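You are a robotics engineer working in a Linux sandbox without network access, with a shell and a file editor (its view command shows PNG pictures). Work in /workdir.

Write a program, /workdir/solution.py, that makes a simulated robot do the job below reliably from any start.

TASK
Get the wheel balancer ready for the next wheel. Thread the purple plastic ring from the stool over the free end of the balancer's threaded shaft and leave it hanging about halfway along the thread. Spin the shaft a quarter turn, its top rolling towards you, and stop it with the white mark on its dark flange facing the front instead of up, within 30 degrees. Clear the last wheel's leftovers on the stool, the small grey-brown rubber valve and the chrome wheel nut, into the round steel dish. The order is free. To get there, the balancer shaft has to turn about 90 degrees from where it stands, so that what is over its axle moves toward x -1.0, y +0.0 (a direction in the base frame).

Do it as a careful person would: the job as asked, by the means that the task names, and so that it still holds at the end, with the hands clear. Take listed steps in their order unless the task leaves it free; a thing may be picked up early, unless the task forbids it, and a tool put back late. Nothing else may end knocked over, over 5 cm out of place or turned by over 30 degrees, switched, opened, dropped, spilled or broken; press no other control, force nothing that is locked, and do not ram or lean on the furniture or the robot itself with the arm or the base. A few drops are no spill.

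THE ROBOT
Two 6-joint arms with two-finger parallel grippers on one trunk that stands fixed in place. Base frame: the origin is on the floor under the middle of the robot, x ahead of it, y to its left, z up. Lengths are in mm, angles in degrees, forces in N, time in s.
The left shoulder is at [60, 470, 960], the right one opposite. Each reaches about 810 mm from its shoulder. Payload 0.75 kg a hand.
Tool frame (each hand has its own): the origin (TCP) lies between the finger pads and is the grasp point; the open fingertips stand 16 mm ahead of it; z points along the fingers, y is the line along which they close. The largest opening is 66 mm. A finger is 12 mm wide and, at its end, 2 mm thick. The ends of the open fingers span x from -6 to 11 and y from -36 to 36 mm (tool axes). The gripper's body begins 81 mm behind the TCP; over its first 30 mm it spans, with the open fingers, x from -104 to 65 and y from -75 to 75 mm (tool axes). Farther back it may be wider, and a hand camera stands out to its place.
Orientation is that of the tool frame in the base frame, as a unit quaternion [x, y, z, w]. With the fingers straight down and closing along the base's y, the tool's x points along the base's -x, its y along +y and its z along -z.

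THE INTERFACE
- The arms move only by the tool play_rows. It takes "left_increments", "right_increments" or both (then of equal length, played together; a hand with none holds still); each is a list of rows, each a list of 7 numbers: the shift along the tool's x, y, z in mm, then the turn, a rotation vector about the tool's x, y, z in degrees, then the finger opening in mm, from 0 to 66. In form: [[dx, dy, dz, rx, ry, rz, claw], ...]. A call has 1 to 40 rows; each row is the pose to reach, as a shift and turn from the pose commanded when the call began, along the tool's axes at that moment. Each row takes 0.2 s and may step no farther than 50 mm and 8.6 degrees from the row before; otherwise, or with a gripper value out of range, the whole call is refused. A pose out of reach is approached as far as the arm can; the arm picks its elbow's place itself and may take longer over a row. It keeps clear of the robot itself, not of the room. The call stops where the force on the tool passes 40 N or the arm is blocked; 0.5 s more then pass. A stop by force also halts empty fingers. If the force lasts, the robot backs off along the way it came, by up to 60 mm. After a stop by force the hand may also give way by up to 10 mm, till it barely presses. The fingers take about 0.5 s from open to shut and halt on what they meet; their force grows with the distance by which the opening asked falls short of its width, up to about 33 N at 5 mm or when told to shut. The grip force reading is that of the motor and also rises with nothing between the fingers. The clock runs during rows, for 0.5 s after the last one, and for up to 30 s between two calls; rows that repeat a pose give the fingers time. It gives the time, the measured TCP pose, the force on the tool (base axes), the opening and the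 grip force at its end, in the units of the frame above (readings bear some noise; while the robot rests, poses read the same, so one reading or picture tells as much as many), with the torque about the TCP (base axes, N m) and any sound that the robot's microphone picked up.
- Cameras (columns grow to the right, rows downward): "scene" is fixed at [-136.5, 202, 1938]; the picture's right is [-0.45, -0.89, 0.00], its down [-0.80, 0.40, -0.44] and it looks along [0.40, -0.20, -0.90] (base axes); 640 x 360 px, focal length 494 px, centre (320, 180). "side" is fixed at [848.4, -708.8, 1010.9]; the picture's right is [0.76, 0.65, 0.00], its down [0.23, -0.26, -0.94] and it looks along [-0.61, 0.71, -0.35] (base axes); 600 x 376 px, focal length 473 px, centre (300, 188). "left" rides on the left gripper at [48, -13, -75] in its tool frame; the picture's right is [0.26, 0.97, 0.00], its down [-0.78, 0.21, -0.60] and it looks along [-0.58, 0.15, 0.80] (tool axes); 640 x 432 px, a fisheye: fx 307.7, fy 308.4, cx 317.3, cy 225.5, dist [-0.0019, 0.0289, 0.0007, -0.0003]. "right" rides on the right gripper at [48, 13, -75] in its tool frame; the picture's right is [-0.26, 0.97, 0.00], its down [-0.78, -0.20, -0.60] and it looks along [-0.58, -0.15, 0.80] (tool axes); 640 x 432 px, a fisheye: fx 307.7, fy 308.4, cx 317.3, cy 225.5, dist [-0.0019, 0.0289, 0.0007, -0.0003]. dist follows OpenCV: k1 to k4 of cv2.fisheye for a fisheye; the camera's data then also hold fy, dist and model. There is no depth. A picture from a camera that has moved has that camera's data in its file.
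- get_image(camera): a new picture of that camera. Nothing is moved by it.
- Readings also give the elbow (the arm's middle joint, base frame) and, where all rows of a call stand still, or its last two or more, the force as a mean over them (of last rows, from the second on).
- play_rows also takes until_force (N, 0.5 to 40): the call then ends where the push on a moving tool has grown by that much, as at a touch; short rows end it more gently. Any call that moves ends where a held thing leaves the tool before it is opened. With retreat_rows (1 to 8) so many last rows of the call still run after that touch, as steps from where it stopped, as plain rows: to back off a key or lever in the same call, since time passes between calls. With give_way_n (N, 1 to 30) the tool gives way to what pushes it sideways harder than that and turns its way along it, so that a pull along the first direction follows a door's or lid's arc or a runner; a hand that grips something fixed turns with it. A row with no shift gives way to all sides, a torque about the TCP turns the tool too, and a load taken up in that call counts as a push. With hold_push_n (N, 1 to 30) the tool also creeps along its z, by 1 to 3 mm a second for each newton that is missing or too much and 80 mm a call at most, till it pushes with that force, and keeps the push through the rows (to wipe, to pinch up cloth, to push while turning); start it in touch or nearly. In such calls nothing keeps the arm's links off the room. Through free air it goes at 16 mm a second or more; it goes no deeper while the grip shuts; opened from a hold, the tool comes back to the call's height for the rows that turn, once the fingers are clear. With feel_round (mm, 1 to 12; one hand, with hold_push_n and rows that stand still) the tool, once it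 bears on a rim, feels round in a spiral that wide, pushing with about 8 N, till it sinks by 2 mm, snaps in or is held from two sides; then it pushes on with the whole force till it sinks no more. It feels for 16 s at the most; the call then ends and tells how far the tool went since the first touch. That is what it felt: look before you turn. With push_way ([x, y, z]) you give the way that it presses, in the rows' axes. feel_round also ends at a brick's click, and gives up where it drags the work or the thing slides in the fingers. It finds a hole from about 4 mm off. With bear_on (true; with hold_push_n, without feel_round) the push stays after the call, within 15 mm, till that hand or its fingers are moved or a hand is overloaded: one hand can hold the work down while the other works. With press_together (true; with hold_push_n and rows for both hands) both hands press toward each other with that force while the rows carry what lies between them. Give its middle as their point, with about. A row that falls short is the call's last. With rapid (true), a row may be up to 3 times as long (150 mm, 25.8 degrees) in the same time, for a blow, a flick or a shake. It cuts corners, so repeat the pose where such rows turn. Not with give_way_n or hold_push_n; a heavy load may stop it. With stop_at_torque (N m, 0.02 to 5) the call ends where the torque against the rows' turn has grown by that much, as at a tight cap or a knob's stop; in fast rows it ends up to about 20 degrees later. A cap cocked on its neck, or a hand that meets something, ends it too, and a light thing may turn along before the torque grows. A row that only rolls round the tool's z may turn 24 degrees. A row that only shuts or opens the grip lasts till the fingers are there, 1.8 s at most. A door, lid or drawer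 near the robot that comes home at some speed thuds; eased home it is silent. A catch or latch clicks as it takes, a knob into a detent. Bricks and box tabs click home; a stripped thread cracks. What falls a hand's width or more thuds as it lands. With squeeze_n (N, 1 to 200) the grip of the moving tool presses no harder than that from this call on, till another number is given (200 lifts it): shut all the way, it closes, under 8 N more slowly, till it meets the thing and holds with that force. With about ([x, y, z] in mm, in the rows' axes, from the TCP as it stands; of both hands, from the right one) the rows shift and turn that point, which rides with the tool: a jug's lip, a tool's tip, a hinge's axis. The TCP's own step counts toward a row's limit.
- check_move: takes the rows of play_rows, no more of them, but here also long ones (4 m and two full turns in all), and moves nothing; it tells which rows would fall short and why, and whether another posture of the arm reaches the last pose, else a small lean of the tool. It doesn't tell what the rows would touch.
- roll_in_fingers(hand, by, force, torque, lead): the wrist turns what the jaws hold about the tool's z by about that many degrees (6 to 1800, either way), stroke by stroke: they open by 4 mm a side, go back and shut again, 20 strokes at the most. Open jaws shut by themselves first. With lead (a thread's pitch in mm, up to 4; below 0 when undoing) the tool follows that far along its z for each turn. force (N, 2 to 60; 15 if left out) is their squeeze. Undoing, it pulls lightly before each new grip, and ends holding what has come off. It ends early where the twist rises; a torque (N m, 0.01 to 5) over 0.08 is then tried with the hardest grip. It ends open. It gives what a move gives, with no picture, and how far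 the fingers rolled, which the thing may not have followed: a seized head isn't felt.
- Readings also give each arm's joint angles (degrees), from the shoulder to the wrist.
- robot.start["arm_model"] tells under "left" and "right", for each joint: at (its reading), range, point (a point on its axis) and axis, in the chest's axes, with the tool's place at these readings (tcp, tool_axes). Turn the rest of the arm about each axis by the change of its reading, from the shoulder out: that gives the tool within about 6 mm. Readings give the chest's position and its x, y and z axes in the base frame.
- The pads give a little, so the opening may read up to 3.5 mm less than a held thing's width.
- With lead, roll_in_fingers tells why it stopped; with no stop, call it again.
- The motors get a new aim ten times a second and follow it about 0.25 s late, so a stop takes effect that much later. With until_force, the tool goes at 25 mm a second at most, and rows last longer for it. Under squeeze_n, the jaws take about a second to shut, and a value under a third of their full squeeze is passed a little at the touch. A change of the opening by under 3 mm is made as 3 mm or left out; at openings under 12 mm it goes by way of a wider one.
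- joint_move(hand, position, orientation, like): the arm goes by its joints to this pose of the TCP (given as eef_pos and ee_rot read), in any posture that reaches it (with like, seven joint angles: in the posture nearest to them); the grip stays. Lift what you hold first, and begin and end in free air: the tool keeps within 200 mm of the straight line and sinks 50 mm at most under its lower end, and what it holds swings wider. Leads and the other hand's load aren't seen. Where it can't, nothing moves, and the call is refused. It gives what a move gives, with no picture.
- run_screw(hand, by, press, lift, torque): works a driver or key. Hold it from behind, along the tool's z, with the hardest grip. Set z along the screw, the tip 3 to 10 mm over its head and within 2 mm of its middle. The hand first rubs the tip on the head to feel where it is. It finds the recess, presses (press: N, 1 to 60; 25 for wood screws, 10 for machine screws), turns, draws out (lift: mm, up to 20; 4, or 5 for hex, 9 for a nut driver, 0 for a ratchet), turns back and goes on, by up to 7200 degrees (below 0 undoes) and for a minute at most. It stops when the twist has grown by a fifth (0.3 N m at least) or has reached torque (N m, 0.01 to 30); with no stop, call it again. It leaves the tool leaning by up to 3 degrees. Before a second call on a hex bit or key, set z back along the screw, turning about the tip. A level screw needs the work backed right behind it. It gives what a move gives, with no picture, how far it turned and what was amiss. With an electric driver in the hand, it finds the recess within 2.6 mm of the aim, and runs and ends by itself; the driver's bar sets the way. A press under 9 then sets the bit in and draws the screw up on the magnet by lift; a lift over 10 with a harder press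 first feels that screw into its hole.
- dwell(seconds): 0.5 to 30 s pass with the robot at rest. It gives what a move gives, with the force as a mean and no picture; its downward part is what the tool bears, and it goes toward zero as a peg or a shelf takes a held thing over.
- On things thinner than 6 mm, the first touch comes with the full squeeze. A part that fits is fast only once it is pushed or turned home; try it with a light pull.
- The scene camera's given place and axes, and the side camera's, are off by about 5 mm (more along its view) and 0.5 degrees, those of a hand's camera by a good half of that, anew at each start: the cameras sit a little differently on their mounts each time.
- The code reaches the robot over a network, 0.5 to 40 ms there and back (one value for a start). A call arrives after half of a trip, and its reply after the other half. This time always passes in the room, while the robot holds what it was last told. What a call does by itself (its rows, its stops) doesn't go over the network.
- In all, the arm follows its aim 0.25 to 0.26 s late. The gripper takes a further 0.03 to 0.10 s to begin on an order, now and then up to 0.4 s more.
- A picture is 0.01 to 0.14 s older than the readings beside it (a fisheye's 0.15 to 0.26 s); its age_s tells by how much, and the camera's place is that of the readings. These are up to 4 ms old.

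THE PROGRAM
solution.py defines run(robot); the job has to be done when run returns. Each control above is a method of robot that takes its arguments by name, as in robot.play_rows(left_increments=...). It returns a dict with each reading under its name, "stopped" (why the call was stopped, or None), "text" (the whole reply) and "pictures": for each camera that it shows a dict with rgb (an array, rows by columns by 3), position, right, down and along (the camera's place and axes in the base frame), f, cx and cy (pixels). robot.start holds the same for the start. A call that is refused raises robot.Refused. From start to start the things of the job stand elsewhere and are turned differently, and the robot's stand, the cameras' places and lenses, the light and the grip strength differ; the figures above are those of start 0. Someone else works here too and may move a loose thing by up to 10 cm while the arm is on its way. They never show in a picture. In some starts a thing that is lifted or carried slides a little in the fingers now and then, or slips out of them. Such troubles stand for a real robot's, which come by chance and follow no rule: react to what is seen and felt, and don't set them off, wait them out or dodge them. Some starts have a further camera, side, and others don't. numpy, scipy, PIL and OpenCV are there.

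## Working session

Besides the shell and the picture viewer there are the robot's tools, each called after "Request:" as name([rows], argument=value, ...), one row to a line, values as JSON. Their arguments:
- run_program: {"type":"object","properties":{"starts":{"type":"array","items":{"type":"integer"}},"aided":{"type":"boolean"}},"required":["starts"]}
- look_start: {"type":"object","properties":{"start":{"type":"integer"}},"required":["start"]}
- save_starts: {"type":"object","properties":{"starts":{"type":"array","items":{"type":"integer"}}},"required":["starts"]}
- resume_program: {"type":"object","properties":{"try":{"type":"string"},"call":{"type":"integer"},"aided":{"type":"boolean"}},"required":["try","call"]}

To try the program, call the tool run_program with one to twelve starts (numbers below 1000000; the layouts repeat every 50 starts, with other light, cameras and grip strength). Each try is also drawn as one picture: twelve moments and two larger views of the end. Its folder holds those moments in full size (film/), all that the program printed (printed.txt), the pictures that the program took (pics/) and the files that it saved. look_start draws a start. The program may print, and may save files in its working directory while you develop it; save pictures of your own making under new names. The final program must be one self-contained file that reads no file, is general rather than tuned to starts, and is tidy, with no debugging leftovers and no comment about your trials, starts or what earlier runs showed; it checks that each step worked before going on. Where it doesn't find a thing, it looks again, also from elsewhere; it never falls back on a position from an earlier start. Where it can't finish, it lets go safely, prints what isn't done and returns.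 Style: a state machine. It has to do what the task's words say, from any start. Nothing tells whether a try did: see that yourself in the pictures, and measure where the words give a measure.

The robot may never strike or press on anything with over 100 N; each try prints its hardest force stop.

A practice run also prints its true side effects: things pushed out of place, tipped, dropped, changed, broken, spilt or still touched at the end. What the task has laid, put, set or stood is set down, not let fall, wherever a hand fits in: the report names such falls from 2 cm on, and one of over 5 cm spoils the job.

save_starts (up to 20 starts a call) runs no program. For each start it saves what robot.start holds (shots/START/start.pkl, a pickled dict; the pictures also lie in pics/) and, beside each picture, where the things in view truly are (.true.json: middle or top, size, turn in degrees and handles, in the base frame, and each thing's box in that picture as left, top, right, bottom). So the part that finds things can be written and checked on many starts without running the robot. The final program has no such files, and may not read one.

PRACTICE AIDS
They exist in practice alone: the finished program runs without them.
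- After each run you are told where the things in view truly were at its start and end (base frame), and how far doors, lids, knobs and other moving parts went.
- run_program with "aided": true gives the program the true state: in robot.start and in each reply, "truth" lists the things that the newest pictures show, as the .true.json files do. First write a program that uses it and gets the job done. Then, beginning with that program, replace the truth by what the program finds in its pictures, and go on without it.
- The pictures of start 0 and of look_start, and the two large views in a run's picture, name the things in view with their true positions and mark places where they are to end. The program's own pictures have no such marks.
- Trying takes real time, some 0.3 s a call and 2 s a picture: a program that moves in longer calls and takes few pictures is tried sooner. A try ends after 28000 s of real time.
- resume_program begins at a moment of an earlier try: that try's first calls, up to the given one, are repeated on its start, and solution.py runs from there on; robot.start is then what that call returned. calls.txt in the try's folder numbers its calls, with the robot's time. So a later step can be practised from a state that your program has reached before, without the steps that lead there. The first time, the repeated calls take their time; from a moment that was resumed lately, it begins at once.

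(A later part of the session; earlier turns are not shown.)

```bash
cd /workdir && cat src/d_ring.py src/e_shaft.py src/f_plan.py
```

```text
# ---------------------------------------------------------------- seeing the ring

@dataclass
class Ring:
    centre: np.ndarray
    normal: np.ndarray  # Points away from the face that has the lip.
    quality: float

    def outline(self):
        axes = frame(self.normal, np.eye(3)[np.argmin(np.abs(self.normal))])
        rim = self.centre + RING_LIP * heading(np.arange(0, 360, 30.0)) @ axes.T
        return np.vstack([rim + side * RING_HEIGHT / 2 * self.normal for side in (-1, 1)])


def purple_region(view):
    """Where the picture is purple, and the border of that region to a part of a pixel."""
    red, green, blue = np.moveaxis(blur(view.rgb, 0.9), -1, 0)
    level = np.minimum(1.6 * (red - green), blue - green) / (red + green + blue + 20) - 0.085
    labels, count = ndimage.label(level > 0)
    sizes = np.bincount(labels[level > 0.03], minlength=count + 1)
    region = np.isin(labels, np.flatnonzero(sizes >= max(25, 0.05 * sizes.max())))
    rows, columns = np.nonzero(region & ~ndimage.binary_erosion(region, border_value=1))
    slope = np.stack(np.gradient(level)[::-1], axis=-1)[rows, columns]
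    shift = slope * (level[rows, columns] / (np.sum(slope * slope, axis=1) + 1e-9))[:, None]
    return region, np.column_stack([columns, rows]) - np.clip(shift, -1, 1)


def thinned(items, count):
    return items[np.linspace(0, len(items) - 1, min(count, len(items))).astype(int)]


def ring_gaps(rays, centre, normal):
    """By how much rays from the origin miss the ring; below zero where they hit it."""
    def to_box(radius, height, outer, top):
        a = np.maximum(RING_BORE - radius, radius - outer)
        b = np.maximum(-height, height - top)
        return np.hypot(np.maximum(a, 0), np.maximum(b, 0)) + np.minimum(np.maximum(a, b), 0)

    def gaps(depths):
        offsets = rays[:, None] * depths[..., None] - centre
        height = offsets @ normal
        radius = np.sqrt(np.abs(np.einsum("ijk,ijk->ij", offsets, offsets) - height * height))
        height += RING_HEIGHT / 2
        return np.minimum(to_box(radius, height, RING_WALL, RING_HEIGHT),
                          to_box(radius, height, RING_LIP, RING_LIP_HEIGHT))

    depths = (rays @ centre)[:, None] + np.arange(-38, 39, 2.0)
    nearest = np.take_along_axis(depths, gaps(depths).argmin(axis=1)[:, None], axis=1)
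    return gaps(nearest + np.linspace(-2, 2, 21)).min(axis=1)


def find_ring(view, normal, slant, expected=None, least_quality=0.45):
    """The ring's pose, given its normal to within about `slant` degrees; or None."""
    region, border = purple_region(view)
    clear = view.clear(5)
    border = thinned(border[sample(clear, border[None])[0] > 0.99], 260) if len(border) else border
    if len(border) < 40:
        return None
    body = thinned(np.argwhere(region)[:, ::-1].astype(float), 150)
    to_region = ndimage.distance_transform_edt(~region).astype(np.float32) * clear
    rays, focal = view.rays(border), view.focal[0]
    basis = frame(normal, np.eye(3)[np.argmin(np.abs(normal))])
    circle = (RING_BORE + RING_WALL) / 2 * heading(np.arange(0, 360, 3.0))

    def fitted(seed):
        def pose(x):
            return seed + x[:3], basis @ turn([x[3], x[4], 0])

        def rough_misses(x):
            centre, axes = pose(x)
            pixels = view.project(centre + circle @ axes.T)
            to_circle = np.linalg.norm(body[:, None] - pixels, axis=-1).min(axis=1)
            thickness = 3.0 * focal / norm(centre - view.position)
            return np.r_[np.maximum(to_circle - thickness, 0), sample(to_region, pixels[None, ::2])[0]]

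        def fine_misses(x):
            centre, axes = pose(x)
            offset = centre - view.position
            return ring_gaps(rays, offset, axes[:, 2]) * focal / norm(offset) - x[5]

        x = robust_fit(rough_misses, [100, 100, 100, slant / 3, slant / 3], (20, 5))
        x = robust_fit(fine_misses, [100, 100, 100, slant / 3, slant / 3, 0.4], (2.5, 0.8), np.r_[x, 0])
        centre, axes = pose(x)
        pixels = view.project(centre + circle @ axes.T)[None]
        covered = np.mean((sample(to_region, pixels) < 2)[sample(clear, pixels) > 0.5].tolist() or [0])
        return Ring(centre, axes[:, 2], np.mean(np.abs(fine_misses(x)) < 1.2) * np.sqrt(covered))

    likeness = rays @ rays.T
    ends = rays[list(peak(-likeness))]
    seeds = [view.position + unit(ends.sum(axis=0)) * 2 * RING_LIP / norm(ends[0] - ends[1])]
    ring = max(map(fitted, seeds + ([] if expected is None else [expected])), key=lambda r: r.quality)
    return ring if ring.quality > least_quality else None


# ---------------------------------------------------------------- seeing the shaft

@dataclass
class Shaft:
    middle: np.ndarray  # Of the thread.
    axis: np.ndarray  # From the free end toward the flange.

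    def at(self, along):
        return self.middle + along * self.axis


def ridges(view, points):
    """The thread's ripple along the rows of a 1 mm grid: its phase, and how pure it is."""
    pixels = view.project(points)
    seen = sample(view.clear(8), pixels) > 0.99
    light = np.log(sample(view.rgb.mean(axis=-1), pixels) + 40)
    light = ndimage.gaussian_filter1d(light, THREAD_PITCH / 8, axis=1)
    detail = (light - ndimage.gaussian_filter1d(light, THREAD_PITCH / 3, axis=1)) * seen
    wave = detail * np.exp(-2j * np.pi * np.arange(points.shape[1]) / THREAD_PITCH)
    wave = ndimage.gaussian_filter(wave, (1.2, THREAD_PITCH))
    purity = np.abs(wave) / (np.sqrt(ndimage.gaussian_filter(detail ** 2, (1.2, THREAD_PITCH))) + 0.005)
    return wave / (np.abs(wave) + 1e-9), (purity - 0.3) * seen


def best_band(purity, width, slopes):
    """The score, grid place and slope of the thread-sized band with the purest ripple."""
    half = int(THREAD_LENGTH / 2)
    side, along = np.mgrid[-width // 2 - 22:width // 2 + 23, -half:half + 1]
    bands = []
    for slope in slopes:
        stencil = np.clip(width / 2 + 0.5 - np.abs(side - along * np.tan(np.radians(slope))), 0, 1)
        scores = correlate(purity, (stencil / stencil.sum()).astype(np.float32))
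        bands.append((float(scores.max()), peak(scores), np.tan(np.radians(slope))))
    return max(bands)


def spot_shaft(view):
    """Roughly where the middle of the thread lies, or None."""
    plan = Plan(view, np.array([440.0, 160.0, SHAFT_HEIGHT + 12]), 280, 1.0)
    score, place, _ = best_band(ridges(view, plan.points)[1], 40, np.arange(-8, 9, 2))
    return plan.points[place] + 14 * unit(plan.points[place] - view.position) if score > 0.06 else None


def find_shaft(view, guess):
    """The thread's pose near a guess: sideways from its outline, in depth from its pitch. Or None."""
    shaft = Shaft(guess, LEFT)
    side, along = np.mgrid[-55:56, -190:191]
    bulge = np.sqrt(np.maximum((SHAFT_RADIUS - 1) ** 2 - side ** 2, 0))
    lag = int(3 * THREAD_PITCH)
    for slopes in (np.arange(-8, 9, 2), np.arange(-2, 2.1, 0.5), np.arange(-1, 1.1, 0.25), [0.0]):
        offset = view.position - shaft.middle
        distance, toward = norm(across(offset, shaft.axis)), unit(across(offset, shaft.axis))
        sideways = np.cross(toward, shaft.axis)
        points = shaft.at(along[..., None]) + side[..., None] * sideways + bulge[..., None] * toward
        phase, purity = ridges(view, points)
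        score, place, slope = best_band(purity, 2 * int(SHAFT_RADIUS), slopes)
        if score < 0.03:
            return None
        inside = (np.abs(side - side[place] - slope * (along - along[place])) < 14)
        phase = phase * np.maximum(purity, 0) * inside * (np.abs(along - along[place]) < THREAD_LENGTH / 2)
        drifts = np.sum(phase[:, lag:] * np.conj(phase[:, :-lag]), axis=0)
        from_foot = along[0, lag:] - lag / 2 - offset @ shaft.axis
        excess = np.angle(drifts) * THREAD_PITCH / (2 * np.pi * lag) * (distance - SHAFT_RADIUS)
        weights = np.abs(drifts) / np.abs(drifts).max()
        depth, dip = robust_fit(lambda x: weights * (excess - x[0] - 2 * np.radians(x[1]) * from_foot),
                                [10, 0.7], (distance / 25,))
        middle = shaft.at(along[place]) + side[place] * sideways
        scale = 1 + (depth + np.radians(dip) * (along[place] - offset @ shaft.axis)) / distance
        shaft = Shaft(view.position + scale * (middle - view.position),
                      unit(shaft.axis + slope * sideways - np.radians(dip) * toward))
    return shaft if score > 0.08 else None


def find_shaft_end(view, guess):
    """The centre of the shaft's evenly grey end face, seen from near its axis; or None."""
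    plan = Plan(view, guess, 80, 0.7, UP)
    light, discs = brightness(plan), []
    for radius in SHAFT_END_RADIUS * np.arange(0.8, 1.21, 0.05):
        face = disc((radius - 1.5) / plan.step)
        grey = mean_over(plan, light, face)
        unevenness = np.sqrt(np.abs(mean_over(plan, light * light, face) - grey * grey))
        steps = [grey - mean_over(plan, light, arc) for arc in sectors(plan, radius + 0.5, radius + 2.5, 12)]
        scores = np.mean(np.clip(np.nan_to_num(steps), 0, 0.4), axis=0) - 2 * unevenness
        discs.append((best_of(plan, scores, lambda p: np.linalg.norm(p - guess, axis=-1) < 55), radius))
    face, radius = max(discs, key=lambda pair: pair[0].score)
    centre, radius, support = trace_disc(view, face.centre, radius, (6, 4), UP)
    if face.score < 0.05 or support < 0.4:
        return None
    return view.position + (centre - view.position) * SHAFT_END_RADIUS / radius


def round_shaft(degrees):
    """The direction that many degrees from straight up toward the robot."""
    angle = np.radians(np.asarray(degrees, float))[..., None]
    return np.cos(angle) * UP - np.sin(angle) * AHEAD


@dataclass
class Flange:
    along: float  # From the thread's middle to the rim's middle.
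    mark: float  # Degrees from straight up toward the robot; None if the mark is not seen.


def find_flange(view, shaft):
    """The rim as an even band between two edges, and the white mark on it; or None."""
    angles = np.arange(-90, 200, np.degrees(1 / FLANGE_RADIUS))
    along = (THREAD_LENGTH + FLANGE_WIDTH) / 2 + np.arange(-50, 51.0)
    outward = unit(across(round_shaft(angles), shaft.axis))[:, None]
    points = shaft.at(along[:, None]) + (FLANGE_RADIUS + 1) * outward
    pixels = view.project(points)
    facing = np.sum(unit(view.position - points) * outward, axis=-1)
    seen = (sample(view.clear(3), pixels) > 0.99) & (facing > 0.2)
    colours = ndimage.gaussian_filter(np.log(sample(view.rgb, pixels) + 20), (2, 0.6, 0))
    steps = np.minimum(np.linalg.norm(np.gradient(colours, axis=1), axis=-1), 0.15)
    edges = np.sum(steps * seen, axis=0) / np.maximum(seen.sum(axis=0), 60)
    half, sharpest = int(FLANGE_WIDTH / 2), ndimage.maximum_filter1d(edges, 3)
    bands = np.minimum(np.roll(sharpest, half), np.roll(sharpest, -half)) - ndimage.uniform_filter1d(edges, 13)
    middle = 2 * half + np.argmax(bands[2 * half:-2 * half])
    seen = seen[:, middle - half] & seen[:, middle + half]
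    if bands[middle] < 0.04 or not seen.any():
        return None
    light = colours.min(axis=-1)
    rim = light[:, middle - 3:middle + 4].mean(axis=1)
    flanks = [light[:, middle + side * half - 2:middle + side * half + 3].min(axis=1) for side in (-1, 1)]
    contrast = ndimage.uniform_filter1d(rim - np.max([*flanks, 0 * rim + np.median(rim[seen])], axis=0), 7) * seen
    return Flange(float(along[middle]), float(angles[np.argmax(contrast)]) if contrast.max() > 0.5 else None)


def find_hanging_ring(view, shaft):
    """How far from the thread's middle the ring hangs, or None if it does not pass in front of the thread."""
    region, _ = purple_region(view)
    rays = view.rays(np.argwhere(region)[:, ::-1].astype(float))
    offset, square = shaft.middle - view.position, across(rays, shaft.axis)
    nearest = rays * (square @ offset / np.sum(square * square, axis=1))[:, None] - offset
    along, aside = nearest @ shaft.axis, nearest @ unit(np.cross(offset, shaft.axis))
    on_thread = (np.abs(along) < THREAD_LENGTH / 2 + 10) & (np.abs(aside) < 2 * RING_LIP)
    if min(np.sum(on_thread & (np.abs(aside - side) < 5)) for side in (-8, 8)) < 15:
        return None
    return float(np.median(along[on_thread & (np.abs(aside) > SHAFT_RADIUS - 4)]))


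# ---------------------------------------------------------------- planning

DOWN = frame(-UP, LEFT)  # Fingers straight down, the camera on the robot's side.
PAD = np.array([2.0, 0.0, 0.0])  # The middle of the pads, in the tool frame.
RING_IN_PINCH = np.array([2.0, 29.0, 13.0])  # The ring's centre when it is held by its wall.
RING_IN_GRIP = np.array([2.0, 0.0, 39.0])  # The ring's centre when it is held by its faces.


@dataclass(frozen=True)
class Kind:
    """A loose thing's bulk, as upright cylinders along its axis, and how it is gripped."""
    name: str
    radius: float
    height: float
    spread: tuple
    opening: float
    tip_height: float  # Of the fingertips over the seat.
    least_width: float = 0.0
    least_score: float = 0.0  # Of a sighting.

    def feet(self, sighting):
        return sighting.centre + np.multiply.outer(self.spread, 0 * UP if sighting.axis is None else sighting.axis)

    def outline(self, sighting):
        rims = self.feet(sighting)[:, None] + self.radius * heading(np.arange(0, 360, 45.0))
        return np.vstack([*rims, *(rims + self.height * UP)])


RING = Kind("ring", RING_LIP, RING_HEIGHT, (0,), 26.0, 2.5)
NUT = Kind("wheel nut", NUT_RADIUS, NUT_HEIGHT, (-5, 5), 44.0, 4.0, 12.0, 0.6)
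VALVE = Kind("valve", VALVE_RADIUS, 2 * VALVE_RADIUS, (-13, 0, 13), 34.0, 3.0, 3.0, 0.25)


def hand_points(opening):
    """Points on the fingers, and points on the gripper's body and the wrist, in the tool frame."""
    fingers = np.vstack([finger_points(opening, side).reshape(-1, 3) for side in (-1, 1)])
    body = list(itertools.product(np.linspace(-104, 65, 6), np.linspace(-75, 75, 6), (-81, -111)))
    wrist = [45 * heading(np.arange(0, 360, 60.0)) + [0, 0, z] for z in (-160, -200, -240)]
    return fingers, np.vstack([body, *wrist])


def corner_gaps(first, second):
    """The distance to a solid corner, from the distances to the planes of its two faces."""
    return np.hypot(np.maximum(first, 0), np.maximum(second, 0)) + np.minimum(np.maximum(first, second), 0)


def cylinder_gaps(points, foot, radius, height, bore=-np.inf):
    offsets = points - foot
    distance = np.hypot(offsets[..., 0], offsets[..., 1])
    return corner_gaps(np.maximum(bore - distance, distance - radius), offsets[..., 2] - height)


def leaning(yaws, leans):
    """Tool axes for fingers that close along one of the yaws, upright or leaning to any side."""
    tilts = [np.eye(3)] + [turn(lean * heading(way)) for lean in leans for way in np.arange(0, 360, 45.0)]
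    return np.array([frame(-UP, heading(yaw)) @ tilt for yaw in yaws for tilt in tilts])


def angle_between(axes, other):
    cosine = (np.einsum("...ij,ij->...", axes, other) - 1) / 2
    return np.degrees(np.arccos(np.clip(cosine, -1, 1)))


def placed(points, positions, axes):
    """Points of the tool frame in the base frame, for each of some poses."""
    return positions[:, None] + points @ axes.transpose(0, 2, 1)


@dataclass
class Room:
    """Where things were last seen."""
    shaft: Shaft = None
    stool: np.ndarray = None  # The centre of the seat's top.
    dish: np.ndarray = None
    on_seat: dict = field(default_factory=dict)
    in_dish: dict = field(default_factory=dict)

    def shift(self, offset, dish_only=False):
        """Move the dish with its contents, or the stool with all that is on it."""
        self.dish = self.dish + offset
        for sighting in [*self.in_dish.values(), *([] if dish_only else self.on_seat.values())]:
            sighting.centre = sighting.centre + offset
        if not dish_only:
            self.stool = self.stool + offset

    def on_bare_seat(self, points):
        from_stool, from_dish = (np.linalg.norm((points - p)[..., :2], axis=-1) for p in (self.stool, self.dish))
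        return (from_stool < STOOL_RADIUS + 10) & (from_dish > DISH_RADIUS)

    def within_dish(self, points):
        return np.linalg.norm((points - self.dish)[..., :2], axis=-1) < DISH_BORE - 3

    def dish_spots(self):
        radii = (14, 20, 26) if self.in_dish else (17,)
        return np.vstack([self.dish + DISH_FLOOR * UP + radius * heading(np.arange(0, 360, 30.0)) for radius in radii])

    def seat_spots(self):
        spots = np.vstack([self.stool + radius * heading(np.arange(0, 360, 30.0)) for radius in (40, 80, 115)])
        return spots[self.on_bare_seat(spots)]

    def gaps(self, points, but=None):
        """How far points are from the robot's platform, the shaft and what stands on the seat."""
        x, y, z = np.moveaxis(points, -1, 0)
        gaps = [corner_gaps(x - PLATFORM_FRONT - 10, np.maximum(PLATFORM_UNDERSIDE - z, z - PLATFORM_TOP) - 10),
                cylinder_gaps(points, self.dish, DISH_RADIUS + 1, DISH_HEIGHT, DISH_BORE)]
        if self.shaft is not None:
            end = self.shaft.at(-THREAD_LENGTH / 2)
            gaps.append(corner_gaps(np.hypot(x - end[0], z - end[2]) - SHAFT_RADIUS, end[1] - y) - 15)
        for kind, sighting in [*self.on_seat.items(), *self.in_dish.items()]:
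            if kind is not but:
                gaps += [cylinder_gaps(points, foot, kind.radius, kind.height) for foot in kind.feet(sighting)]
        return np.min(gaps, axis=0)

    def hand_gaps(self, positions, axes, opening, but=None):
        """The room that the hand has in each of some poses; its body counts as a little larger."""
        fingers, body = (placed(points, positions, axes) for points in hand_points(opening))
        body_gaps = np.minimum(self.gaps(body), body[..., 2] - self.stool[2]) - 8
        return np.minimum(self.gaps(fingers, but).min(axis=1), body_gaps.min(axis=1))


def best_pose(arm, positions, axes, merits, lifts):
    """The pose with most merit that the arm reaches, along with the given offsets from it."""
    for k in np.argsort(-merits):
        if np.isfinite(merits[k]) and arm.reaches(positions[k] + lifts[k], axes[k]):
            return positions[k], axes[k]
    raise Setback(f"the {arm.side} hand finds no pose with room for it")


def plan_grasp(room, arm, kind, present=None, inertia=0.0):
    """A pose for gripping a thing on the seat; turning from the present axes costs `inertia` a degree."""
    sighting = room.on_seat[kind]
    if sighting.axis is None:
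        yaws = np.arange(0, 360, 15.0)
    else:
        yaws = np.degrees(np.arctan2(sighting.axis[1], sighting.axis[0])) + np.array([-90, 90, -78, 78, -102, 102])
    axes = leaning(yaws, (7, 14, 21, 28))
    if present is not None:
        axes = np.concatenate([axes, [present]])
    y, z = axes[:, :, 1], axes[:, :, 2]
    positions = sighting.centre + min(kind.height / 2, 12) * UP - axes @ PAD
    if kind is RING:
        positions -= (RING_BORE + RING_WALL) / 2 * unit(across(y, UP))
    lowest = placed(hand_points(kind.opening)[0], positions, axes)[..., 2].min(axis=1)
    positions += z * ((sighting.centre[2] + kind.tip_height - lowest) / z[:, 2])[:, None]
    gaps = np.min([room.hand_gaps(positions - back * z, axes, kind.opening, kind) for back in (0, 35, 80)], axis=0)
    merits = np.where(gaps > -3, 2 * np.minimum(gaps, 6) + np.minimum(gaps, 16), -np.inf)
    merits -= 0.25 * np.degrees(np.arccos(np.minimum(-z[:, 2], 1))) + 25 * np.abs(y[:, 2])
    if sighting.axis is not None:
        merits -= 60 * (y @ sighting.axis) ** 2
    if present is None:
        merits -= 0.01 * angle_between(axes, frame(-UP, np.cross(UP, arm.outward(sighting.centre))))
    else:
        merits -= inertia * np.minimum(angle_between(axes, present), 60)
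    return best_pose(arm, positions, axes, merits, np.stack([0 * z, -80 * z, 0 * z + 75 * UP], axis=1))


def plan_lift(room, arm, top):
    """Where to lift the hand's load to: as high as `top`, and in from the seat's edge as far as there is room."""
    inward = across(room.stool - top - arm.axes @ arm.load.outline.mean(axis=0), UP)
    axes = np.tile(arm.axes, (8, 1, 1))

    def gap(end):
        way = np.linspace(arm.position, end, len(axes))
        return min(room.hand_gaps(way, axes, arm.opening).min(), room.gaps(placed(arm.load.outline, way, axes)).min())

    ends = (top + share * inward for share in (0.5, 0.35, 0.2))
    return next((end for end in ends if gap(end) > min(gap(top) - 1, 10) and arm.reaches([end], arm.axes)), top)


def carrying_axes(arm, place, axes):
    """The given axes turned about the vertical, as they are or leaning along the arm."""
    tilts = [turn(lean * np.cross(arm.outward(place), UP)) for lean in (0, -10, 10, 20, 30)]
    return [tilt @ turn(yaw * UP) @ axes for tilt in tilts for yaw in np.arange(0, 360, 20.0)]


def plan_set_down(room, arm, spots, options, opening):
    """The pose, with one of some axes, that has the hand's load just over the freest of some spots."""
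    upright = options[0][2]
    axes, spots = (np.array(column) for column in zip(*itertools.product(options, spots)))
    outline = arm.load.outline
    positions = spots - axes @ outline.mean(axis=0)
    hanging = placed(np.vstack([outline, hand_points(opening)[0]]), positions, axes)
    positions[:, 2] += spots[:, 2] + 2 - hanging[..., 2].min(axis=1)
    gaps = np.min([room.hand_gaps(positions + lift * UP, axes, opening) for lift in (0, 55)]
                  + [room.gaps(placed(outline, positions, axes)).min(axis=1)], axis=0)
    tilt = np.degrees(np.arccos(np.clip(axes[:, 2] @ upright, -1, 1)))
    merits = np.where(gaps > -6, 2 * np.minimum(gaps, 4) + np.minimum(gaps, 12), -np.inf)
    merits -= 0.3 * tilt + 0.04 * angle_between(axes, arm.axes)
    merits -= (0.1 if len(options) == 1 else 0.02) * np.linalg.norm(positions - arm.position, axis=1)
    return best_pose(arm, positions, axes, merits, np.tile([0 * UP, 75 * UP], (len(axes), 1, 1)))


def plan_hand_over(room, left, right, ring):
    """Poses over the seat for the right hand, which offers the ring it holds, and for the left, which takes it."""
    held = frame(-ring.normal, LEFT)
    for height, aside, ahead, slope in itertools.product((135, 165, 200), (70, 100, 130), (0, 35, 70), (40, 30, 50)):
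        centre = room.stool + [ahead, aside, height]
        giving, taking = turn(slope * AHEAD) @ DOWN @ held.T, turn((slope - 90) * AHEAD) @ DOWN
        poses = (centre - giving @ ring.centre, giving), (centre - taking @ RING_IN_GRIP, taking)
        if all(room.hand_gaps(np.array([p, p - 80 * a[:, 2]]), np.array([a, a]), 50).min() > 20
               and arm.reaches([p + 20 * a[:, 2], p - 80 * a[:, 2]], a) for arm, (p, a) in zip((right, left), poses)):
            return poses
    raise Setback("the hands find no place to meet")


def plan_threading(arm, end):
    """Axes that have the ring as square to the shaft as the arm can reach, from before its end to its middle."""
    way = end + [(5, -38, 0), (0, -40, 100), (0, THREAD_LENGTH / 4, 0), (0, THREAD_LENGTH / 2, 0)]
    for askew, slope in itertools.product((0, 4, 8, 12, 16, 20), (35, 42, 28)):
        axes = turn(-slope * LEFT) @ turn(-askew * AHEAD) @ DOWN
        positions = way - axes @ RING_IN_GRIP
        clear = (positions - WRIST_LENGTH * axes[:, 2])[:, 0].min() > PLATFORM_FRONT + 35
        if clear and arm.reaches(positions, axes):
            return axes
    raise Setback("the shaft's end is out of reach")
```

```bash
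cd /workdir && sed -n 1,330p src/g_job.py
```

```text
# ---------------------------------------------------------------- the job

class State(enum.Enum):
    CHOOSE = "choose"
    LOCATE_SHAFT = "locate_shaft"
    GAUGE_SHAFT = "gauge_shaft"
    TURN_SHAFT = "turn_shaft"
    SURVEY_STOOL = "survey_stool"
    PICK = "pick"
    SET_DOWN = "set_down"
    OFFER_RING = "offer_ring"
    TAKE_RING = "take_ring"
    LINE_UP = "line_up"
    THREAD_RING = "thread_ring"
    SLIDE_RING = "slide_ring"
    RECOVER = "recover"
    FINISH = "finish"
    DONE = "done"


MARK = "mark"
GOALS = {MARK: "the white mark is not turned to the front",
         RING: "the ring does not hang halfway along the thread",
         VALVE: "the valve is not in the dish",
         NUT: "the wheel nut is not in the dish"}
ROUNDS_PER_GOAL, ROUNDS_PER_SEARCH = 18, 4
MARK_GOAL, MARK_TOLERANCE, RING_TOLERANCE = 90.0, 14.0, 28.0
FLANGE_SQUEEZE = 15.0
FIRM_RING_WIDTH = RING_HEIGHT - 1.8  # A ring that sinks deeper into the pads is apt to roll over in them.
TRAVEL_HEIGHT = {"left": 850.0, "right": 805.0}
PARKING = {"left": np.array([310.0, 200.0, 960.0]), "right": np.array([380.0, -390.0, 960.0])}


class Job:
    """The state machine. Each state is a method that does one step, checks it and names the next state."""

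    def __init__(self, robot):
        self.link = Link(robot)
        self.left, self.right = Arm(self.link, "left"), Arm(self.link, "right")
        self.room = Room()
        self.goal, self.met, self.rounds = None, set(), dict.fromkeys(GOALS, 0)
        self.gauged = self.surveyed = False  # Whether what was seen of the shaft, and of the stool, still holds.
        self.surveys = 0
        self.mark = None  # Degrees from straight up toward the robot.
        self.offered = None  # The ring that the right hand holds out, and the left hand's axes for taking it.
        self.entry = None  # The left hand's pose with the ring on the shaft's very end.
        self.ring_along = None  # From the thread's middle, if the ring hangs on it.

    def run(self):
        state = State.CHOOSE
        while state is not State.DONE:
            try:
                state = getattr(self, state.value)()
            except (Setback, ValueError) as setback:
                print(f"Setback in {state.name}: {setback}")
                state = {State.RECOVER: State.CHOOSE, State.FINISH: State.DONE}.get(state, State.RECOVER)
        for goal, shortfall in GOALS.items():
            if goal not in self.met:
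                print(f"Not done: {shortfall}.")

    # ------------------------------------------------------------ steering

    def choose(self):
        pending = [goal for goal in GOALS if goal not in self.met and self.rounds[goal] < ROUNDS_PER_GOAL]
        if not pending:
            return State.FINISH
        self.goal = pending[0]
        self.rounds[self.goal] += 1
        if self.right.load is not None or (self.left.load is not None and self.goal is not RING):
            return State.RECOVER
        if self.left.load is not None:
            return State.LINE_UP
        if self.goal in (MARK, RING) and not self.gauged:
            return State.LOCATE_SHAFT if self.room.shaft is None else State.GAUGE_SHAFT
        if self.goal is MARK:
            return State.TURN_SHAFT
        if self.goal is RING and self.ring_along is not None:
            return State.SLIDE_RING
        return State.PICK if self.surveyed and self.goal in self.room.on_seat else State.SURVEY_STOOL

    def recover(self):
        """Get both hands clear. The left keeps a well-held ring for another go; other loads go back on the seat."""
        left, right = self.left, self.right
        self.surveyed = False
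        self.surveys += 1
        if left.load is None:
            self.park(left)
        else:
            too_near = left.position[1] - self.room.shaft.at(-THREAD_LENGTH / 2 - 60)[1]
            left.move(left.position - max(too_near, 0) * LEFT, pace=8)
        if right.load is not None:
            self.put_back(right)
        self.park(right)
        if left.load is not None and (self.goal is not RING or not self.left_has_ring()):
            if self.left_has_ring() or self.ring_in_pinch(left) is not None:
                self.put_back(left)
            self.park(left)
        return State.CHOOSE

    def finish(self):
        if self.left.load is not None or self.right.load is not None:
            self.goal = None
            self.recover()
        self.park(self.left)
        self.park(self.right)
        return State.DONE

    def put_back(self, arm):
        room, opening = self.room, arm.opening + 20
        options = carrying_axes(arm, room.stool, arm.load.rest_axes)
        position, axes = plan_set_down(room, arm, room.seat_spots(), options, opening)
        arm.move(at_height(arm.position, max(arm.position[2], position[2] + DISH_HEIGHT + 14)))
        arm.follow(arm.route(position + (DISH_HEIGHT + 14) * UP, axes))
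        arm.move(position, axes, pace=8)
        arm.grip(opening)
        arm.load = None

    def rise(self, arm):
        """Back the empty hand out along its fingers, then take it up to where it can swing freely."""
        height = TRAVEL_HEIGHT[arm.side]
        if arm.claw == 0:
            arm.grip(min(arm.opening + 20, WIDE_OPEN))
        if arm.position[2] < height - 15:
            arm.move(arm.position - 25 * arm.axes[:, 2], hold=0, learn=False)
            arm.move(at_height(arm.position, max(arm.position[2], height)), hold=1)

    def park(self, arm):
        if norm(arm.position - PARKING[arm.side]) > 30:
            self.rise(arm)
            arm.swing(PARKING[arm.side], DOWN)

    # ------------------------------------------------------------ the shaft

    def locate_shaft(self):
        arm = self.left
        arm.look()
        places = np.array([(295.0, 165, 960), (335, 235, 960), (275, 95, 960)])
        for view in arm.views((place, turn(-20 * LEFT) @ DOWN) for place in places):
            rough = spot_shaft(view)
            shaft = None if rough is None else find_shaft(view, rough)
            if shaft is not None:
                break
        else:
            raise Setback("the shaft is not in sight")
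        middle, axes = at_height(shaft.middle, SHAFT_HEIGHT), turn(180 * UP) @ DOWN
        lengthwise = [middle[1]]
        arm.swing(middle + 120 * UP, axes)
        for height in (100, 60):
            arm.move(middle + height * UP, axes)
            shaft = find_shaft(arm.look(), middle)
            if shaft is None:
                raise Setback("the thread is not where it was seen")
            lengthwise.append(shaft.middle[1])
            middle = shaft.at(np.median(lengthwise) - shaft.middle[1])
        self.room.shaft = Shaft(middle, LEFT)
        arm.move(middle + 120 * UP, axes)
        return State.GAUGE_SHAFT

    def see_shaft(self, view):
        """The thread and the flange, or None for each that is not seen."""
        shaft = find_shaft(view, self.room.shaft.middle)
        return shaft, None if shaft is None else find_flange(view, shaft)

    def gauge_shaft(self):
        """Read the mark's angle, and the ring's place if it hangs on the thread."""
        arm, known = self.left, self.room.shaft
        self.mark = self.ring_along = None
        self.met -= {MARK, RING}
        arm.grip(WIDE_OPEN)
        eyes = known.at(90) + 260 * round_shaft([47, 30, 60, 10])
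        for view in arm.views(arm.viewpoint(eye, known.at(110), LEFT, 15) for eye in eyes):
            shaft, flange = self.see_shaft(view)
            if flange is not None:
                self.mark = flange.mark if self.mark is None else self.mark
                self.ring_along = find_hanging_ring(view, shaft) if self.ring_along is None else self.ring_along
            if self.mark is not None and (self.ring_along is not None or self.entry is None):
                break
        if self.ring_along is not None and abs(self.ring_along) < RING_TOLERANCE:
            self.met.add(RING)
        if self.mark is not None and abs(self.mark - MARK_GOAL) < MARK_TOLERANCE:
            self.met.add(MARK)
        if self.mark is None and self.goal is MARK:
            self.rounds[MARK] += ROUNDS_PER_SEARCH
            raise Setback("the white mark is not in sight")
        self.gauged = True
        return State.CHOOSE

    def turn_shaft(self):
        """Pinch the flange lightly near its rim and draw it round along an arc over the top."""
        arm, stroke = self.left, np.clip(MARK_GOAL - self.mark, -88, 88)
        self.gauged = False
        hub = self.room.shaft.at((THREAD_LENGTH + FLANGE_WIDTH) / 2) - DOWN @ PAD
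        start = (FLANGE_RADIUS - 9) * round_shaft(-stroke / 2)
        arc = (FLANGE_RADIUS - 9) * round_shaft(stroke * (arm.eased(abs(stroke) / 4) - 0.5))
        arm.swing(hub + [-10, -50, 165], DOWN)
        arm.move(hub + [-10, -50, 135], DOWN)
        shaft, flange = self.see_shaft(arm.look())
        if flange is None:
            raise Setback("the flange is not where it was seen")
        hub[1] = arm.position[1] + (shaft.at(flange.along) - arm.position) @ shaft.axis
        axes = frame(across(-UP, shaft.axis), shaft.axis)
        arm.move(at_height(hub + start, hub[2] + 125), axes, hold=0, learn=False)
        arm.settle(hub + start, axes, tolerance=3, pace=12)
        arm.grip(0, FLANGE_SQUEEZE)
        if not FLANGE_WIDTH - 6 < arm.opening < FLANGE_WIDTH + 12:
            raise Setback("the fingers do not have the flange")
        hub[1] = arm.position[1]
        arm.follow([(hub + point, axes) for point in arc], learn=False)
        arm.grip(WIDE_OPEN)
        arm.move(arm.position + 90 * UP)
        return State.GAUGE_SHAFT

    # ------------------------------------------------------------ the stool

    def survey_stool(self):
        """Find the seat, the dish and the loose things, from another side each time."""
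        arm, room = self.right, self.room
        sides = np.array([(-120, 0, 440), (-60, -110, 360), (-130, 70, 360), (-40, 0, 320)])
        self.rise(arm)
        arm.grip(WIDE_OPEN)
        seat = spot_stool(arm.look()) if room.stool is None else room.stool
        if seat is None:
            seat = np.array([430.0, -260.0, STOOL_HEIGHT])
        for _ in range(len(sides) + 1):
            order = np.roll(sides, -self.surveys, axis=0)
            view = next(arm.views(arm.viewpoint(seat + side, seat, LEFT, 22) for side in order), None)
            stool = None if view is None else find_stool(view)
            if stool is not None and norm(stool - seat) > 70:
                seat = stool
                continue
            dish = None if stool is None else find_dish(view, stool)
            if dish is not None:
                self.note_seat(view, stool, dish)
                if self.goal in self.met or self.goal in room.on_seat:
                    self.surveyed = True
                    return State.CHOOSE
            self.surveys += 1
        self.rounds[self.goal] += ROUNDS_PER_SEARCH
        raise Setback(f"the {self.goal.name} is not in sight")

    def note_seat(self, view, stool, dish):
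        """A part is cleared once it is gone from the seat, and is seen in the dish or was let go there."""
        room = self.room
        if room.dish is not None:
            room.shift(dish - room.dish)
        room.stool, room.dish = stool, dish
        sightings = {kind: self.sight(view, kind, stool, STOOL_RADIUS + 10) for kind in (RING, VALVE, NUT)}
        room.on_seat = {kind: sighting for kind, sighting in sightings.items() if sighting is not None}
        floor = dish + DISH_FLOOR * UP
        valve = find_valve(view, floor, DISH_BORE, room.within_dish, on_steel=True)
        nut = find_standing_nut(view, floor, DISH_BORE, room.within_dish)
        room.in_dish.update((kind, seen) for kind, seen in ((VALVE, valve), (NUT, nut)) if seen.score > kind.least_score)
        self.met = (self.met | set(room.in_dish)) - set(room.on_seat)

    def sight(self, view, kind, centre, reach):
        """A thing on the seat within reach of a point, or None."""
        def allowed(points):
            return self.room.on_bare_seat(points) & (np.linalg.norm((points - centre)[..., :2], axis=-1) < reach)

        if kind is RING:
            ring = find_ring(view, UP, 6, centre + RING_HEIGHT / 2 * UP)
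            if ring is None or abs(ring.centre[2] - centre[2]) > 0.15 * norm(ring.centre - view.position):
                return None
            sighting = Sighting(ring.centre - RING_HEIGHT / 2 * UP, ring.quality)
            if norm(ring.centre - view.position) > 200:
                sighting.centre = view.on_plane(view.project(sighting.centre), centre[2])
            return sighting if allowed(sighting.centre) else None
        if kind is VALVE:
            valve = find_valve(view, centre, reach, allowed)
            return valve if valve.score > VALVE.least_score else None
        standing = find_standing_nut(view, centre, reach, allowed)
        if standing.score > NUT.least_score:
            return standing
        lying = find_lying_nut(view, centre, reach, allowed)
        return lying if lying.score > 0.05 else None

    def update_dish(self, view, expected=None):
        dish = find_dish(view, self.room.stool, expected)
        if dish is not None:
            self.room.shift(dish - self.room.dish, dish_only=True)
        return dish is not None

    def look_closer(self, drift, around):
        """Find the thing anew, and the things around it. A shift within `drift` is the arm's and applies to all."""
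        room, kind, view = self.room, self.goal, self.right.look()
        expected = room.on_seat[kind].centre
        sighting = self.sight(view, kind, expected, 75)
        if sighting is None:
            raise Setback(f"the {kind.name} is no longer where it was seen")
        moved = sighting.centre - expected
        room.shift(moved if norm(moved) < drift else moved * UP)
        room.on_seat[kind] = sighting
        if around:
            self.update_dish(view)
            for other, known in room.on_seat.items():
                if other is not kind and norm(known.centre - sighting.centre) < 110:
                    room.on_seat[other] = self.sight(view, other, known.centre, 50) or known

    def pick(self):
        """Close in on the thing, looking again at each stage; grip it, lift it and check that it came along."""
        arm, room, kind = self.right, self.room, self.goal
        far, near = 80.0, kind.height + 14 - kind.tip_height
        self.surveyed = False
        position, axes = plan_grasp(room, arm, kind)
        self.rise(arm)
        arm.grip(kind.opening)
        arm.swing(at_height(position - far * axes[:, 2], TRAVEL_HEIGHT[arm.side]), axes)
        stand_off, drift = far, 65.0
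        for look in range(1, 9):
            arm.follow(arm.route(position - stand_off * axes[:, 2], axes))
            self.look_closer(drift, around=stand_off == far)
            drift = 20.0
            present, (position, axes) = axes, plan_grasp(room, arm, kind, axes, 0.08 * look * look)
            aside, twist = norm(across(position - arm.position, axes[:, 2])), angle_between(axes, present)
            if stand_off == near and aside < 5 and twist < 8:
                break
            if stand_off == near and (aside > 20 or twist > 25):
                arm.move(arm.position - (far - near) * present[:, 2])
            stand_off = near if aside < 20 and twist < 25 else far
        else:
            raise Setback(f"the hand does not get over the {kind.name}")
        arm.settle(position, axes, tolerance=2.5, pace=6)
        arm.grip(0)
        arm.load = Load((kind.outline(room.on_seat.pop(kind)) - position) @ axes, axes)
        self.check_part()
        arm.move(position + 12 * UP, hold=1, learn=False)
        arm.move(plan_lift(room, arm, position + (DISH_HEIGHT + 16) * UP), pace=12)
        self.check_part()
        return State.OFFER_RING if kind is RING else State.SET_DOWN
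```

```bash
cd /workdir && sed -n '331,$p' src/g_job.py
```

```text
    def check_part(self):
        if self.right.opening < self.goal.least_width:
            self.right.load = None
            raise Setback(f"the {self.goal.name} is not between the fingers")

    def set_down(self):
        """Carry the part low over the rim, lower it to the dish's floor and let go."""
        arm, room, kind = self.right, self.room, self.goal
        opening = arm.opening + 12
        position, axes = plan_set_down(room, arm, room.dish_spots(), carrying_axes(arm, room.dish, arm.axes), opening)
        for _ in range(4):
            arm.follow(arm.route(position + (DISH_HEIGHT - DISH_FLOOR + 14) * UP, axes))
            self.check_part()
            if not self.update_dish(arm.look(), room.dish):
                raise Setback("the dish is no longer where it was seen")
            position, axes = plan_set_down(room, arm, room.dish_spots(), [axes], opening)
            if norm(across(position - arm.position, UP)) < 15:
                break
        else:
            raise Setback("the hand does not get over the dish")
        arm.move(at_height(position, arm.position[2]), axes, hold=0, learn=False)
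        arm.settle(position, axes, tolerance=3, pace=8)
        self.check_part()
        arm.grip(opening)
        centre, arm.load = position + axes @ arm.load.outline.mean(axis=0), None
        axis = unit(across(axes[:, 0], UP)) if kind is VALVE else None
        room.in_dish[kind] = Sighting(at_height(centre, room.dish[2] + DISH_FLOOR), 1.0, axis)
        arm.move(arm.position + 75 * UP, pace=12)
        return State.SURVEY_STOOL

    # ------------------------------------------------------------ the ring

    def ring_in_pinch(self, arm):
        """The ring that a hand holds by its wall, in the tool frame; or None. The hand's load is set to match."""
        view = arm.look()
        ring = find_ring(view, -view.tool_axes[:, 2], 25, view.from_tool(RING_IN_PINCH), least_quality=0.25)
        if ring is None or norm(ring.centre - view.tool) > 50:
            arm.load = None
            return None
        ring = Ring(view.to_tool(ring.centre), ring.normal @ view.tool_axes, ring.quality)
        arm.load = Load(ring.outline(), DOWN @ frame(-ring.normal, LEFT).T)
        return ring

    def ring_in_right(self):
        ring = self.ring_in_pinch(self.right)
        if ring is None:
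            raise Setback("the ring is not between the fingers")
        return ring

    def left_has_ring(self):
        """Whether the left hand's opening is that of the ring held by its faces."""
        return abs(self.left.opening - RING_HEIGHT) < 4

    def offer_ring(self):
        """The right hand holds the ring out over the seat and the left hand comes up to it."""
        left, right = self.left, self.right
        giving, (position, axes) = plan_hand_over(self.room, left, right, self.ring_in_right())
        right.follow(right.route(*giving))
        held = self.ring_in_right()
        self.offered = Ring(right.position + right.axes @ held.centre, right.axes @ held.normal, held.quality), axes
        left.grip(50)
        left.swing(position - 80 * axes[:, 2], axes)
        return State.TAKE_RING

    def take_ring(self):
        """The left hand takes the ring by its faces, which leaves its bore free; it grips anew till it is firm."""
        left, right, (ring, axes) = self.left, self.right, self.offered
        stand_off, holds = 60.0, [RING_IN_GRIP + [shift, 0, 0] for shift in (0, 3, -3, 1)]
        for look in range(16):
            left.move(ring.centre - axes @ holds[0] - stand_off * axes[:, 2], axes, pace=12)
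            view, expected = left.look(), ring.centre
            ring = find_ring(view, ring.normal, 15, expected)
            if ring is None or norm(ring.centre - expected) > 25 + stand_off:
                self.ring_in_right()
                raise Setback("the left hand does not see the ring")
            miss = view.to_tool(ring.centre) - holds[0]
            if stand_off > 0:
                axes = frame(across(axes[:, 2], ring.normal), -ring.normal)
            elif np.all(np.abs(miss) < np.array([3, 5, 2]) * (1 + look / 15)):
                left.grip(0)
                holds.pop(0)
                if self.left_has_ring() and (left.opening > FIRM_RING_WIDTH or not holds):
                    break
                left.grip(50)
                holds = holds or [RING_IN_GRIP]
            stand_off = 26.0 if stand_off > 26 or norm(miss[:2]) > 12 else 0.0
        else:
            raise Setback("the left hand does not get hold of the ring")
        right.grip(RING.opening)
        left.load, right.load = Load(Ring(RING_IN_GRIP, -LEFT, 1.0).outline(), turn(-50 * AHEAD) @ DOWN), None
        right.move(right.position - 60 * right.axes[:, 2])
        return State.LINE_UP

    def line_up(self):
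        """The left hand brings the ring in front of the shaft's end while the right camera looks through it."""
        left, right, end = self.left, self.right, self.room.shaft.at(-THREAD_LENGTH / 2)
        stages = [np.array(offset) for offset in ((0, -40, 100), (0, -34, 60), (0, -26, 0), (0, -14, 0))]
        axes = plan_threading(left, end)
        self.gauged = False
        left.follow(left.route(end + stages[0] - axes @ RING_IN_GRIP, axes))
        right.grip(WIDE_OPEN)
        eyes = end + [(-50, -220, 48), (-20, -240, 60), (-70, -200, 60)]
        for view in right.views(right.viewpoint(eye, end, -AHEAD, 18) for eye in eyes):
            seen_end = find_shaft_end(view, end)
            if seen_end is not None:
                break
        else:
            raise Setback("the shaft's end is not in sight")
        target = seen_end - 2.5 * across(axes[:, 2], LEFT)
        for look in range(10):
            ring = find_ring(view, -axes[:, 1], 15, target + stages[0])
            if ring is None or not self.left_has_ring():
                raise Setback("the ring is not seen in the left hand")
            entry = left.position + left.axes @ RING_IN_GRIP + target - ring.centre
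            aside = norm(across(target + stages[0] - ring.centre, LEFT))
            if len(stages) == 1 and aside < 2.5:
                break
            if len(stages) > 2 or (len(stages) == 2 and aside < 10):
                stages.pop(0)
            if look == 0:
                axes = plan_threading(left, entry)
            left.move(entry + stages[0] - axes @ RING_IN_GRIP, axes, pace=12)
            view = right.look()
        else:
            raise Setback("the ring does not line up with the shaft")
        if norm(across(entry - end, LEFT)) > 45:
            raise Setback("the two cameras disagree on where the shaft's end is")
        self.entry = entry - axes @ RING_IN_GRIP, axes
        return State.THREAD_RING

    def thread_ring(self):
        """Ease the ring over the end, carry it to the thread's middle, lower it and let go."""
        arm, (entry, axes) = self.left, self.entry
        arm.move(entry + 25 * LEFT, axes, pace=6)
        if (arm.position - entry) @ LEFT < 14 or not self.left_has_ring():
            raise Setback("the ring does not go over the shaft's end")
        middle = entry + THREAD_LENGTH / 2 * LEFT
        try:
            arm.move(middle, axes, pace=10)
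            arm.move(middle - 5 * UP, axes)
        finally:
            arm.load = None
        arm.grip(36)
        arm.move(arm.position - 90 * axes[:, 2])
        return State.GAUGE_SHAFT

    def slide_ring(self):
        """Straddle the thread beyond the ring with open fingers and push the ring to the middle."""
        arm, shaft, side = self.left, self.room.shaft, np.sign(self.ring_along)
        self.gauged = False
        start = shaft.at(min(self.ring_along + side * 32, THREAD_LENGTH / 2 - 18)) + 4 * UP
        goal = shaft.at(side * 8) + 4 * UP
        axes = np.array([turn(-lean * AHEAD) @ turn(90 * UP) @ DOWN for lean in (0, 10, 20, 30)])
        lifts = np.tile([0 * UP, 110 * UP, goal - start], (len(axes), 1, 1))
        _, axes = best_pose(arm, np.tile(start, (len(axes), 1)), axes, -np.arange(len(axes)), lifts)
        self.park(self.right)
        arm.grip(56)
        arm.swing(start + 110 * UP, axes)
        arm.move(start + 55 * UP, axes)
        arm.settle(start, axes, tolerance=3, pace=10)
        arm.move(goal, axes, pace=8)
        arm.move(goal + side * 25 * LEFT, axes, hold=0, learn=False)
        arm.move(arm.position + 110 * UP)
        return State.GAUGE_SHAFT


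def run(robot):
    Job(robot).run()
```

```bash
cd /workdir && cat dev/x_ring.py dev/ed.py dev/rec.py; ls runs 2>/dev/null | tail -3; ls
```

```text
def PREPARE(job):
    job.rounds[VALVE]=job.rounds[NUT]=job.rounds[MARK]=99
    k=int(job.link.robot.start['left_eef_pos'][0]*10)%4; done=[]
    offer,take,line=job.offer_ring,job.take_ring,job.line_up
    def offer_ring():
        if k==0 and not done:
            done.append(1); print('drop after lift'); job.right.grip(26); job.right.load=None; raise Setback('dropped')
        return offer()
    def take_ring():
        if k==1 and not done:
            done.append(1); print('drop at offer'); job.right.grip(26); job.right.load=None; raise Setback('dropped')
        if k==2 and not done:
            done.append(1); print('right puts back'); raise Setback('give up')
        return take()
    def line_up():
        if k==3 and not done:
            done.append(1); print('left puts back'); job.goal=MARK; job.recover(); return State.CHOOSE
        return line()
    job.offer_ring,job.take_ring,job.line_up=offer_ring,take_ring,line_up
def sub(f,a,b):
    f='/workdir/src/'+[x for x in __import__('os').listdir('/workdir/src') if x.startswith(f)][0]
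    s=open(f).read(); assert s.count(a)>=1,(f,a); open(f,'w').write(s.replace(a,b))
def between(f,a,b,new):
    f='/workdir/src/'+[x for x in __import__('os').listdir('/workdir/src') if x.startswith(f)][0]
    s=open(f).read(); i=s.index(a); j=s.index(b,i) if b else len(s); open(f,'w').write(s[:i]+new+s[j:])


# ---- development recorder
import pickle as _pickle, sys as _sys, time as _time
np.set_printoptions(precision=1, suppress=True, linewidth=170)
_NAMES={'ring':'purple hub ring','wheel nut':'chrome wheel nut','valve':'perished snap-in valve'}
def _say(*a):
    open('log.txt','a').write(' '.join(str(x) for x in a)+'\n')
def _where():
    f=_sys._getframe(1); o=''
    while f:
        if f.f_code.co_name in [s.value for s in State] and isinstance(f.f_locals.get('self'),Job):
            g=f.f_locals['self'].goal; return f"{f.f_code.co_name} {getattr(g,'name',g)} {f.f_locals.get('stand_off',f.f_locals.get('gap',''))}"
        f=f.f_back
    return o
class Rec:
    def __init__(s, robot):
        s._r = robot; s.start = robot.start; s.Refused = robot.Refused; s.log = []; s.last = robot.start; s.truth = {}; s.n=0
        s.note(robot.start)
    def note(s, r):
        for t in r.get('truth') or []: s.truth[t['name']] = t
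    def get_image(s, camera):
        r = s._r.get_image(camera=camera); s.note(r); s.n+=1
        s.log.append(dict(tag=_where(), cam=camera, truth=dict(s.truth), seen=[t['name'] for t in r.get('truth') or []], mount=_job.right.mount.shift if camera=='right' else _job.left.mount.shift,
                          r={k: v for k, v in s.last.items() if k not in ('pictures', 'truth', 'text', 'arm_model')}))
        _pickle.dump(s.log, open('meta.pkl', 'wb'))
        _say(s.n,'LOOK',camera,_where(),{k[-4:]:(t['centre'],t.get('tilt')) for k,t in s.truth.items() if k in _NAMES.values() and k in s.log[-1]['seen'] and _NAMES.get(getattr(_job.goal,'name',0))==k})
        return r
    def __getattr__(s, n):
        def f(**k):
            s.n+=1; s.last = getattr(s._r, n)(**k); s.note(s.last)
            if s.last['stopped']: _say(s.n,'STOP', s.last['t'], s.last['stopped'])
            t=[l for l in s.last['text'].split('\n') if 'sound' in l or 'hear' in l]
            if t: _say(s.n,t)
            return s.last
        return f
_play=Arm.play; _moves=[]
def _logged(s,aims,*a,**k):
    j0=s.joints; _play(s,aims,*a,**k)
    _moves.append(dict(side=s.side,j0=j0,aims=[s.inverse(*a,s.joints)[0] for a in aims[-1:]],j=s.joints,claw=s.claw,F=s.reading('wrist_force')))
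    _pickle.dump(_moves,open('moves.pkl','wb'))
Arm.play=_logged
_follow=Arm.follow
def _f(s,poses,*a,**k):
    _follow(s,poses,*a,**k); _say(s.link.robot.n,' ',s.side[0],'at',s.position,'err',s.position-poses[-1][0],'F',s.reading('wrist_force').round(),'w',s.opening,'j',s.joints.round())
Arm.follow=_f
_grip=Arm.grip
def _g(s,o,*a,**k):
    _grip(s,o,*a,**k); _say(s.link.robot.n,' ',s.side[0],'grip',o,'->',s.opening,s.reading('finger_force'),'F',s.reading('wrist_force').round())
Arm.grip=_g
def _wrap(n):
    f=globals()[n]
    def g(*a,**k):
        t=_time.process_time(); r=f(*a,**k); x=''
        if n=='find_ring' and r: x=f'tool {a[0].to_tool(r.centre)} n {r.normal@a[0].tool_axes*57}'
        if n.startswith('plan_') and isinstance(r,tuple) and isinstance(r[0],np.ndarray): _say('     ',n,r[0],'y',r[1][:,1]*57,'z',r[1][:,2]*57,f'{_time.process_time()-t:.1f}s'); return r
        _say('     ',n,str(r).replace('array','').replace('np.float64','').replace('\n','')[:230],x,f'{_time.process_time()-t:.1f}s'); return r
    globals()[n]=g
for _n in list(globals()):
    if _n.startswith(('find_','plan_')): _wrap(_n)
def run(robot):
    global _job
    _job=Job(Rec(robot))
    if 'PREPARE' in globals(): PREPARE(_job)
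    _job.run(); _say('mounts',_job.left.mount.shift,_job.right.mount.shift)
027_start141
027_start142
027_start143
build.sh
dev
m.png
m2.png
m_left.png
m_right.png
m_side.png
pics
runs
shots
solution.py
src
start0
summ.py
```

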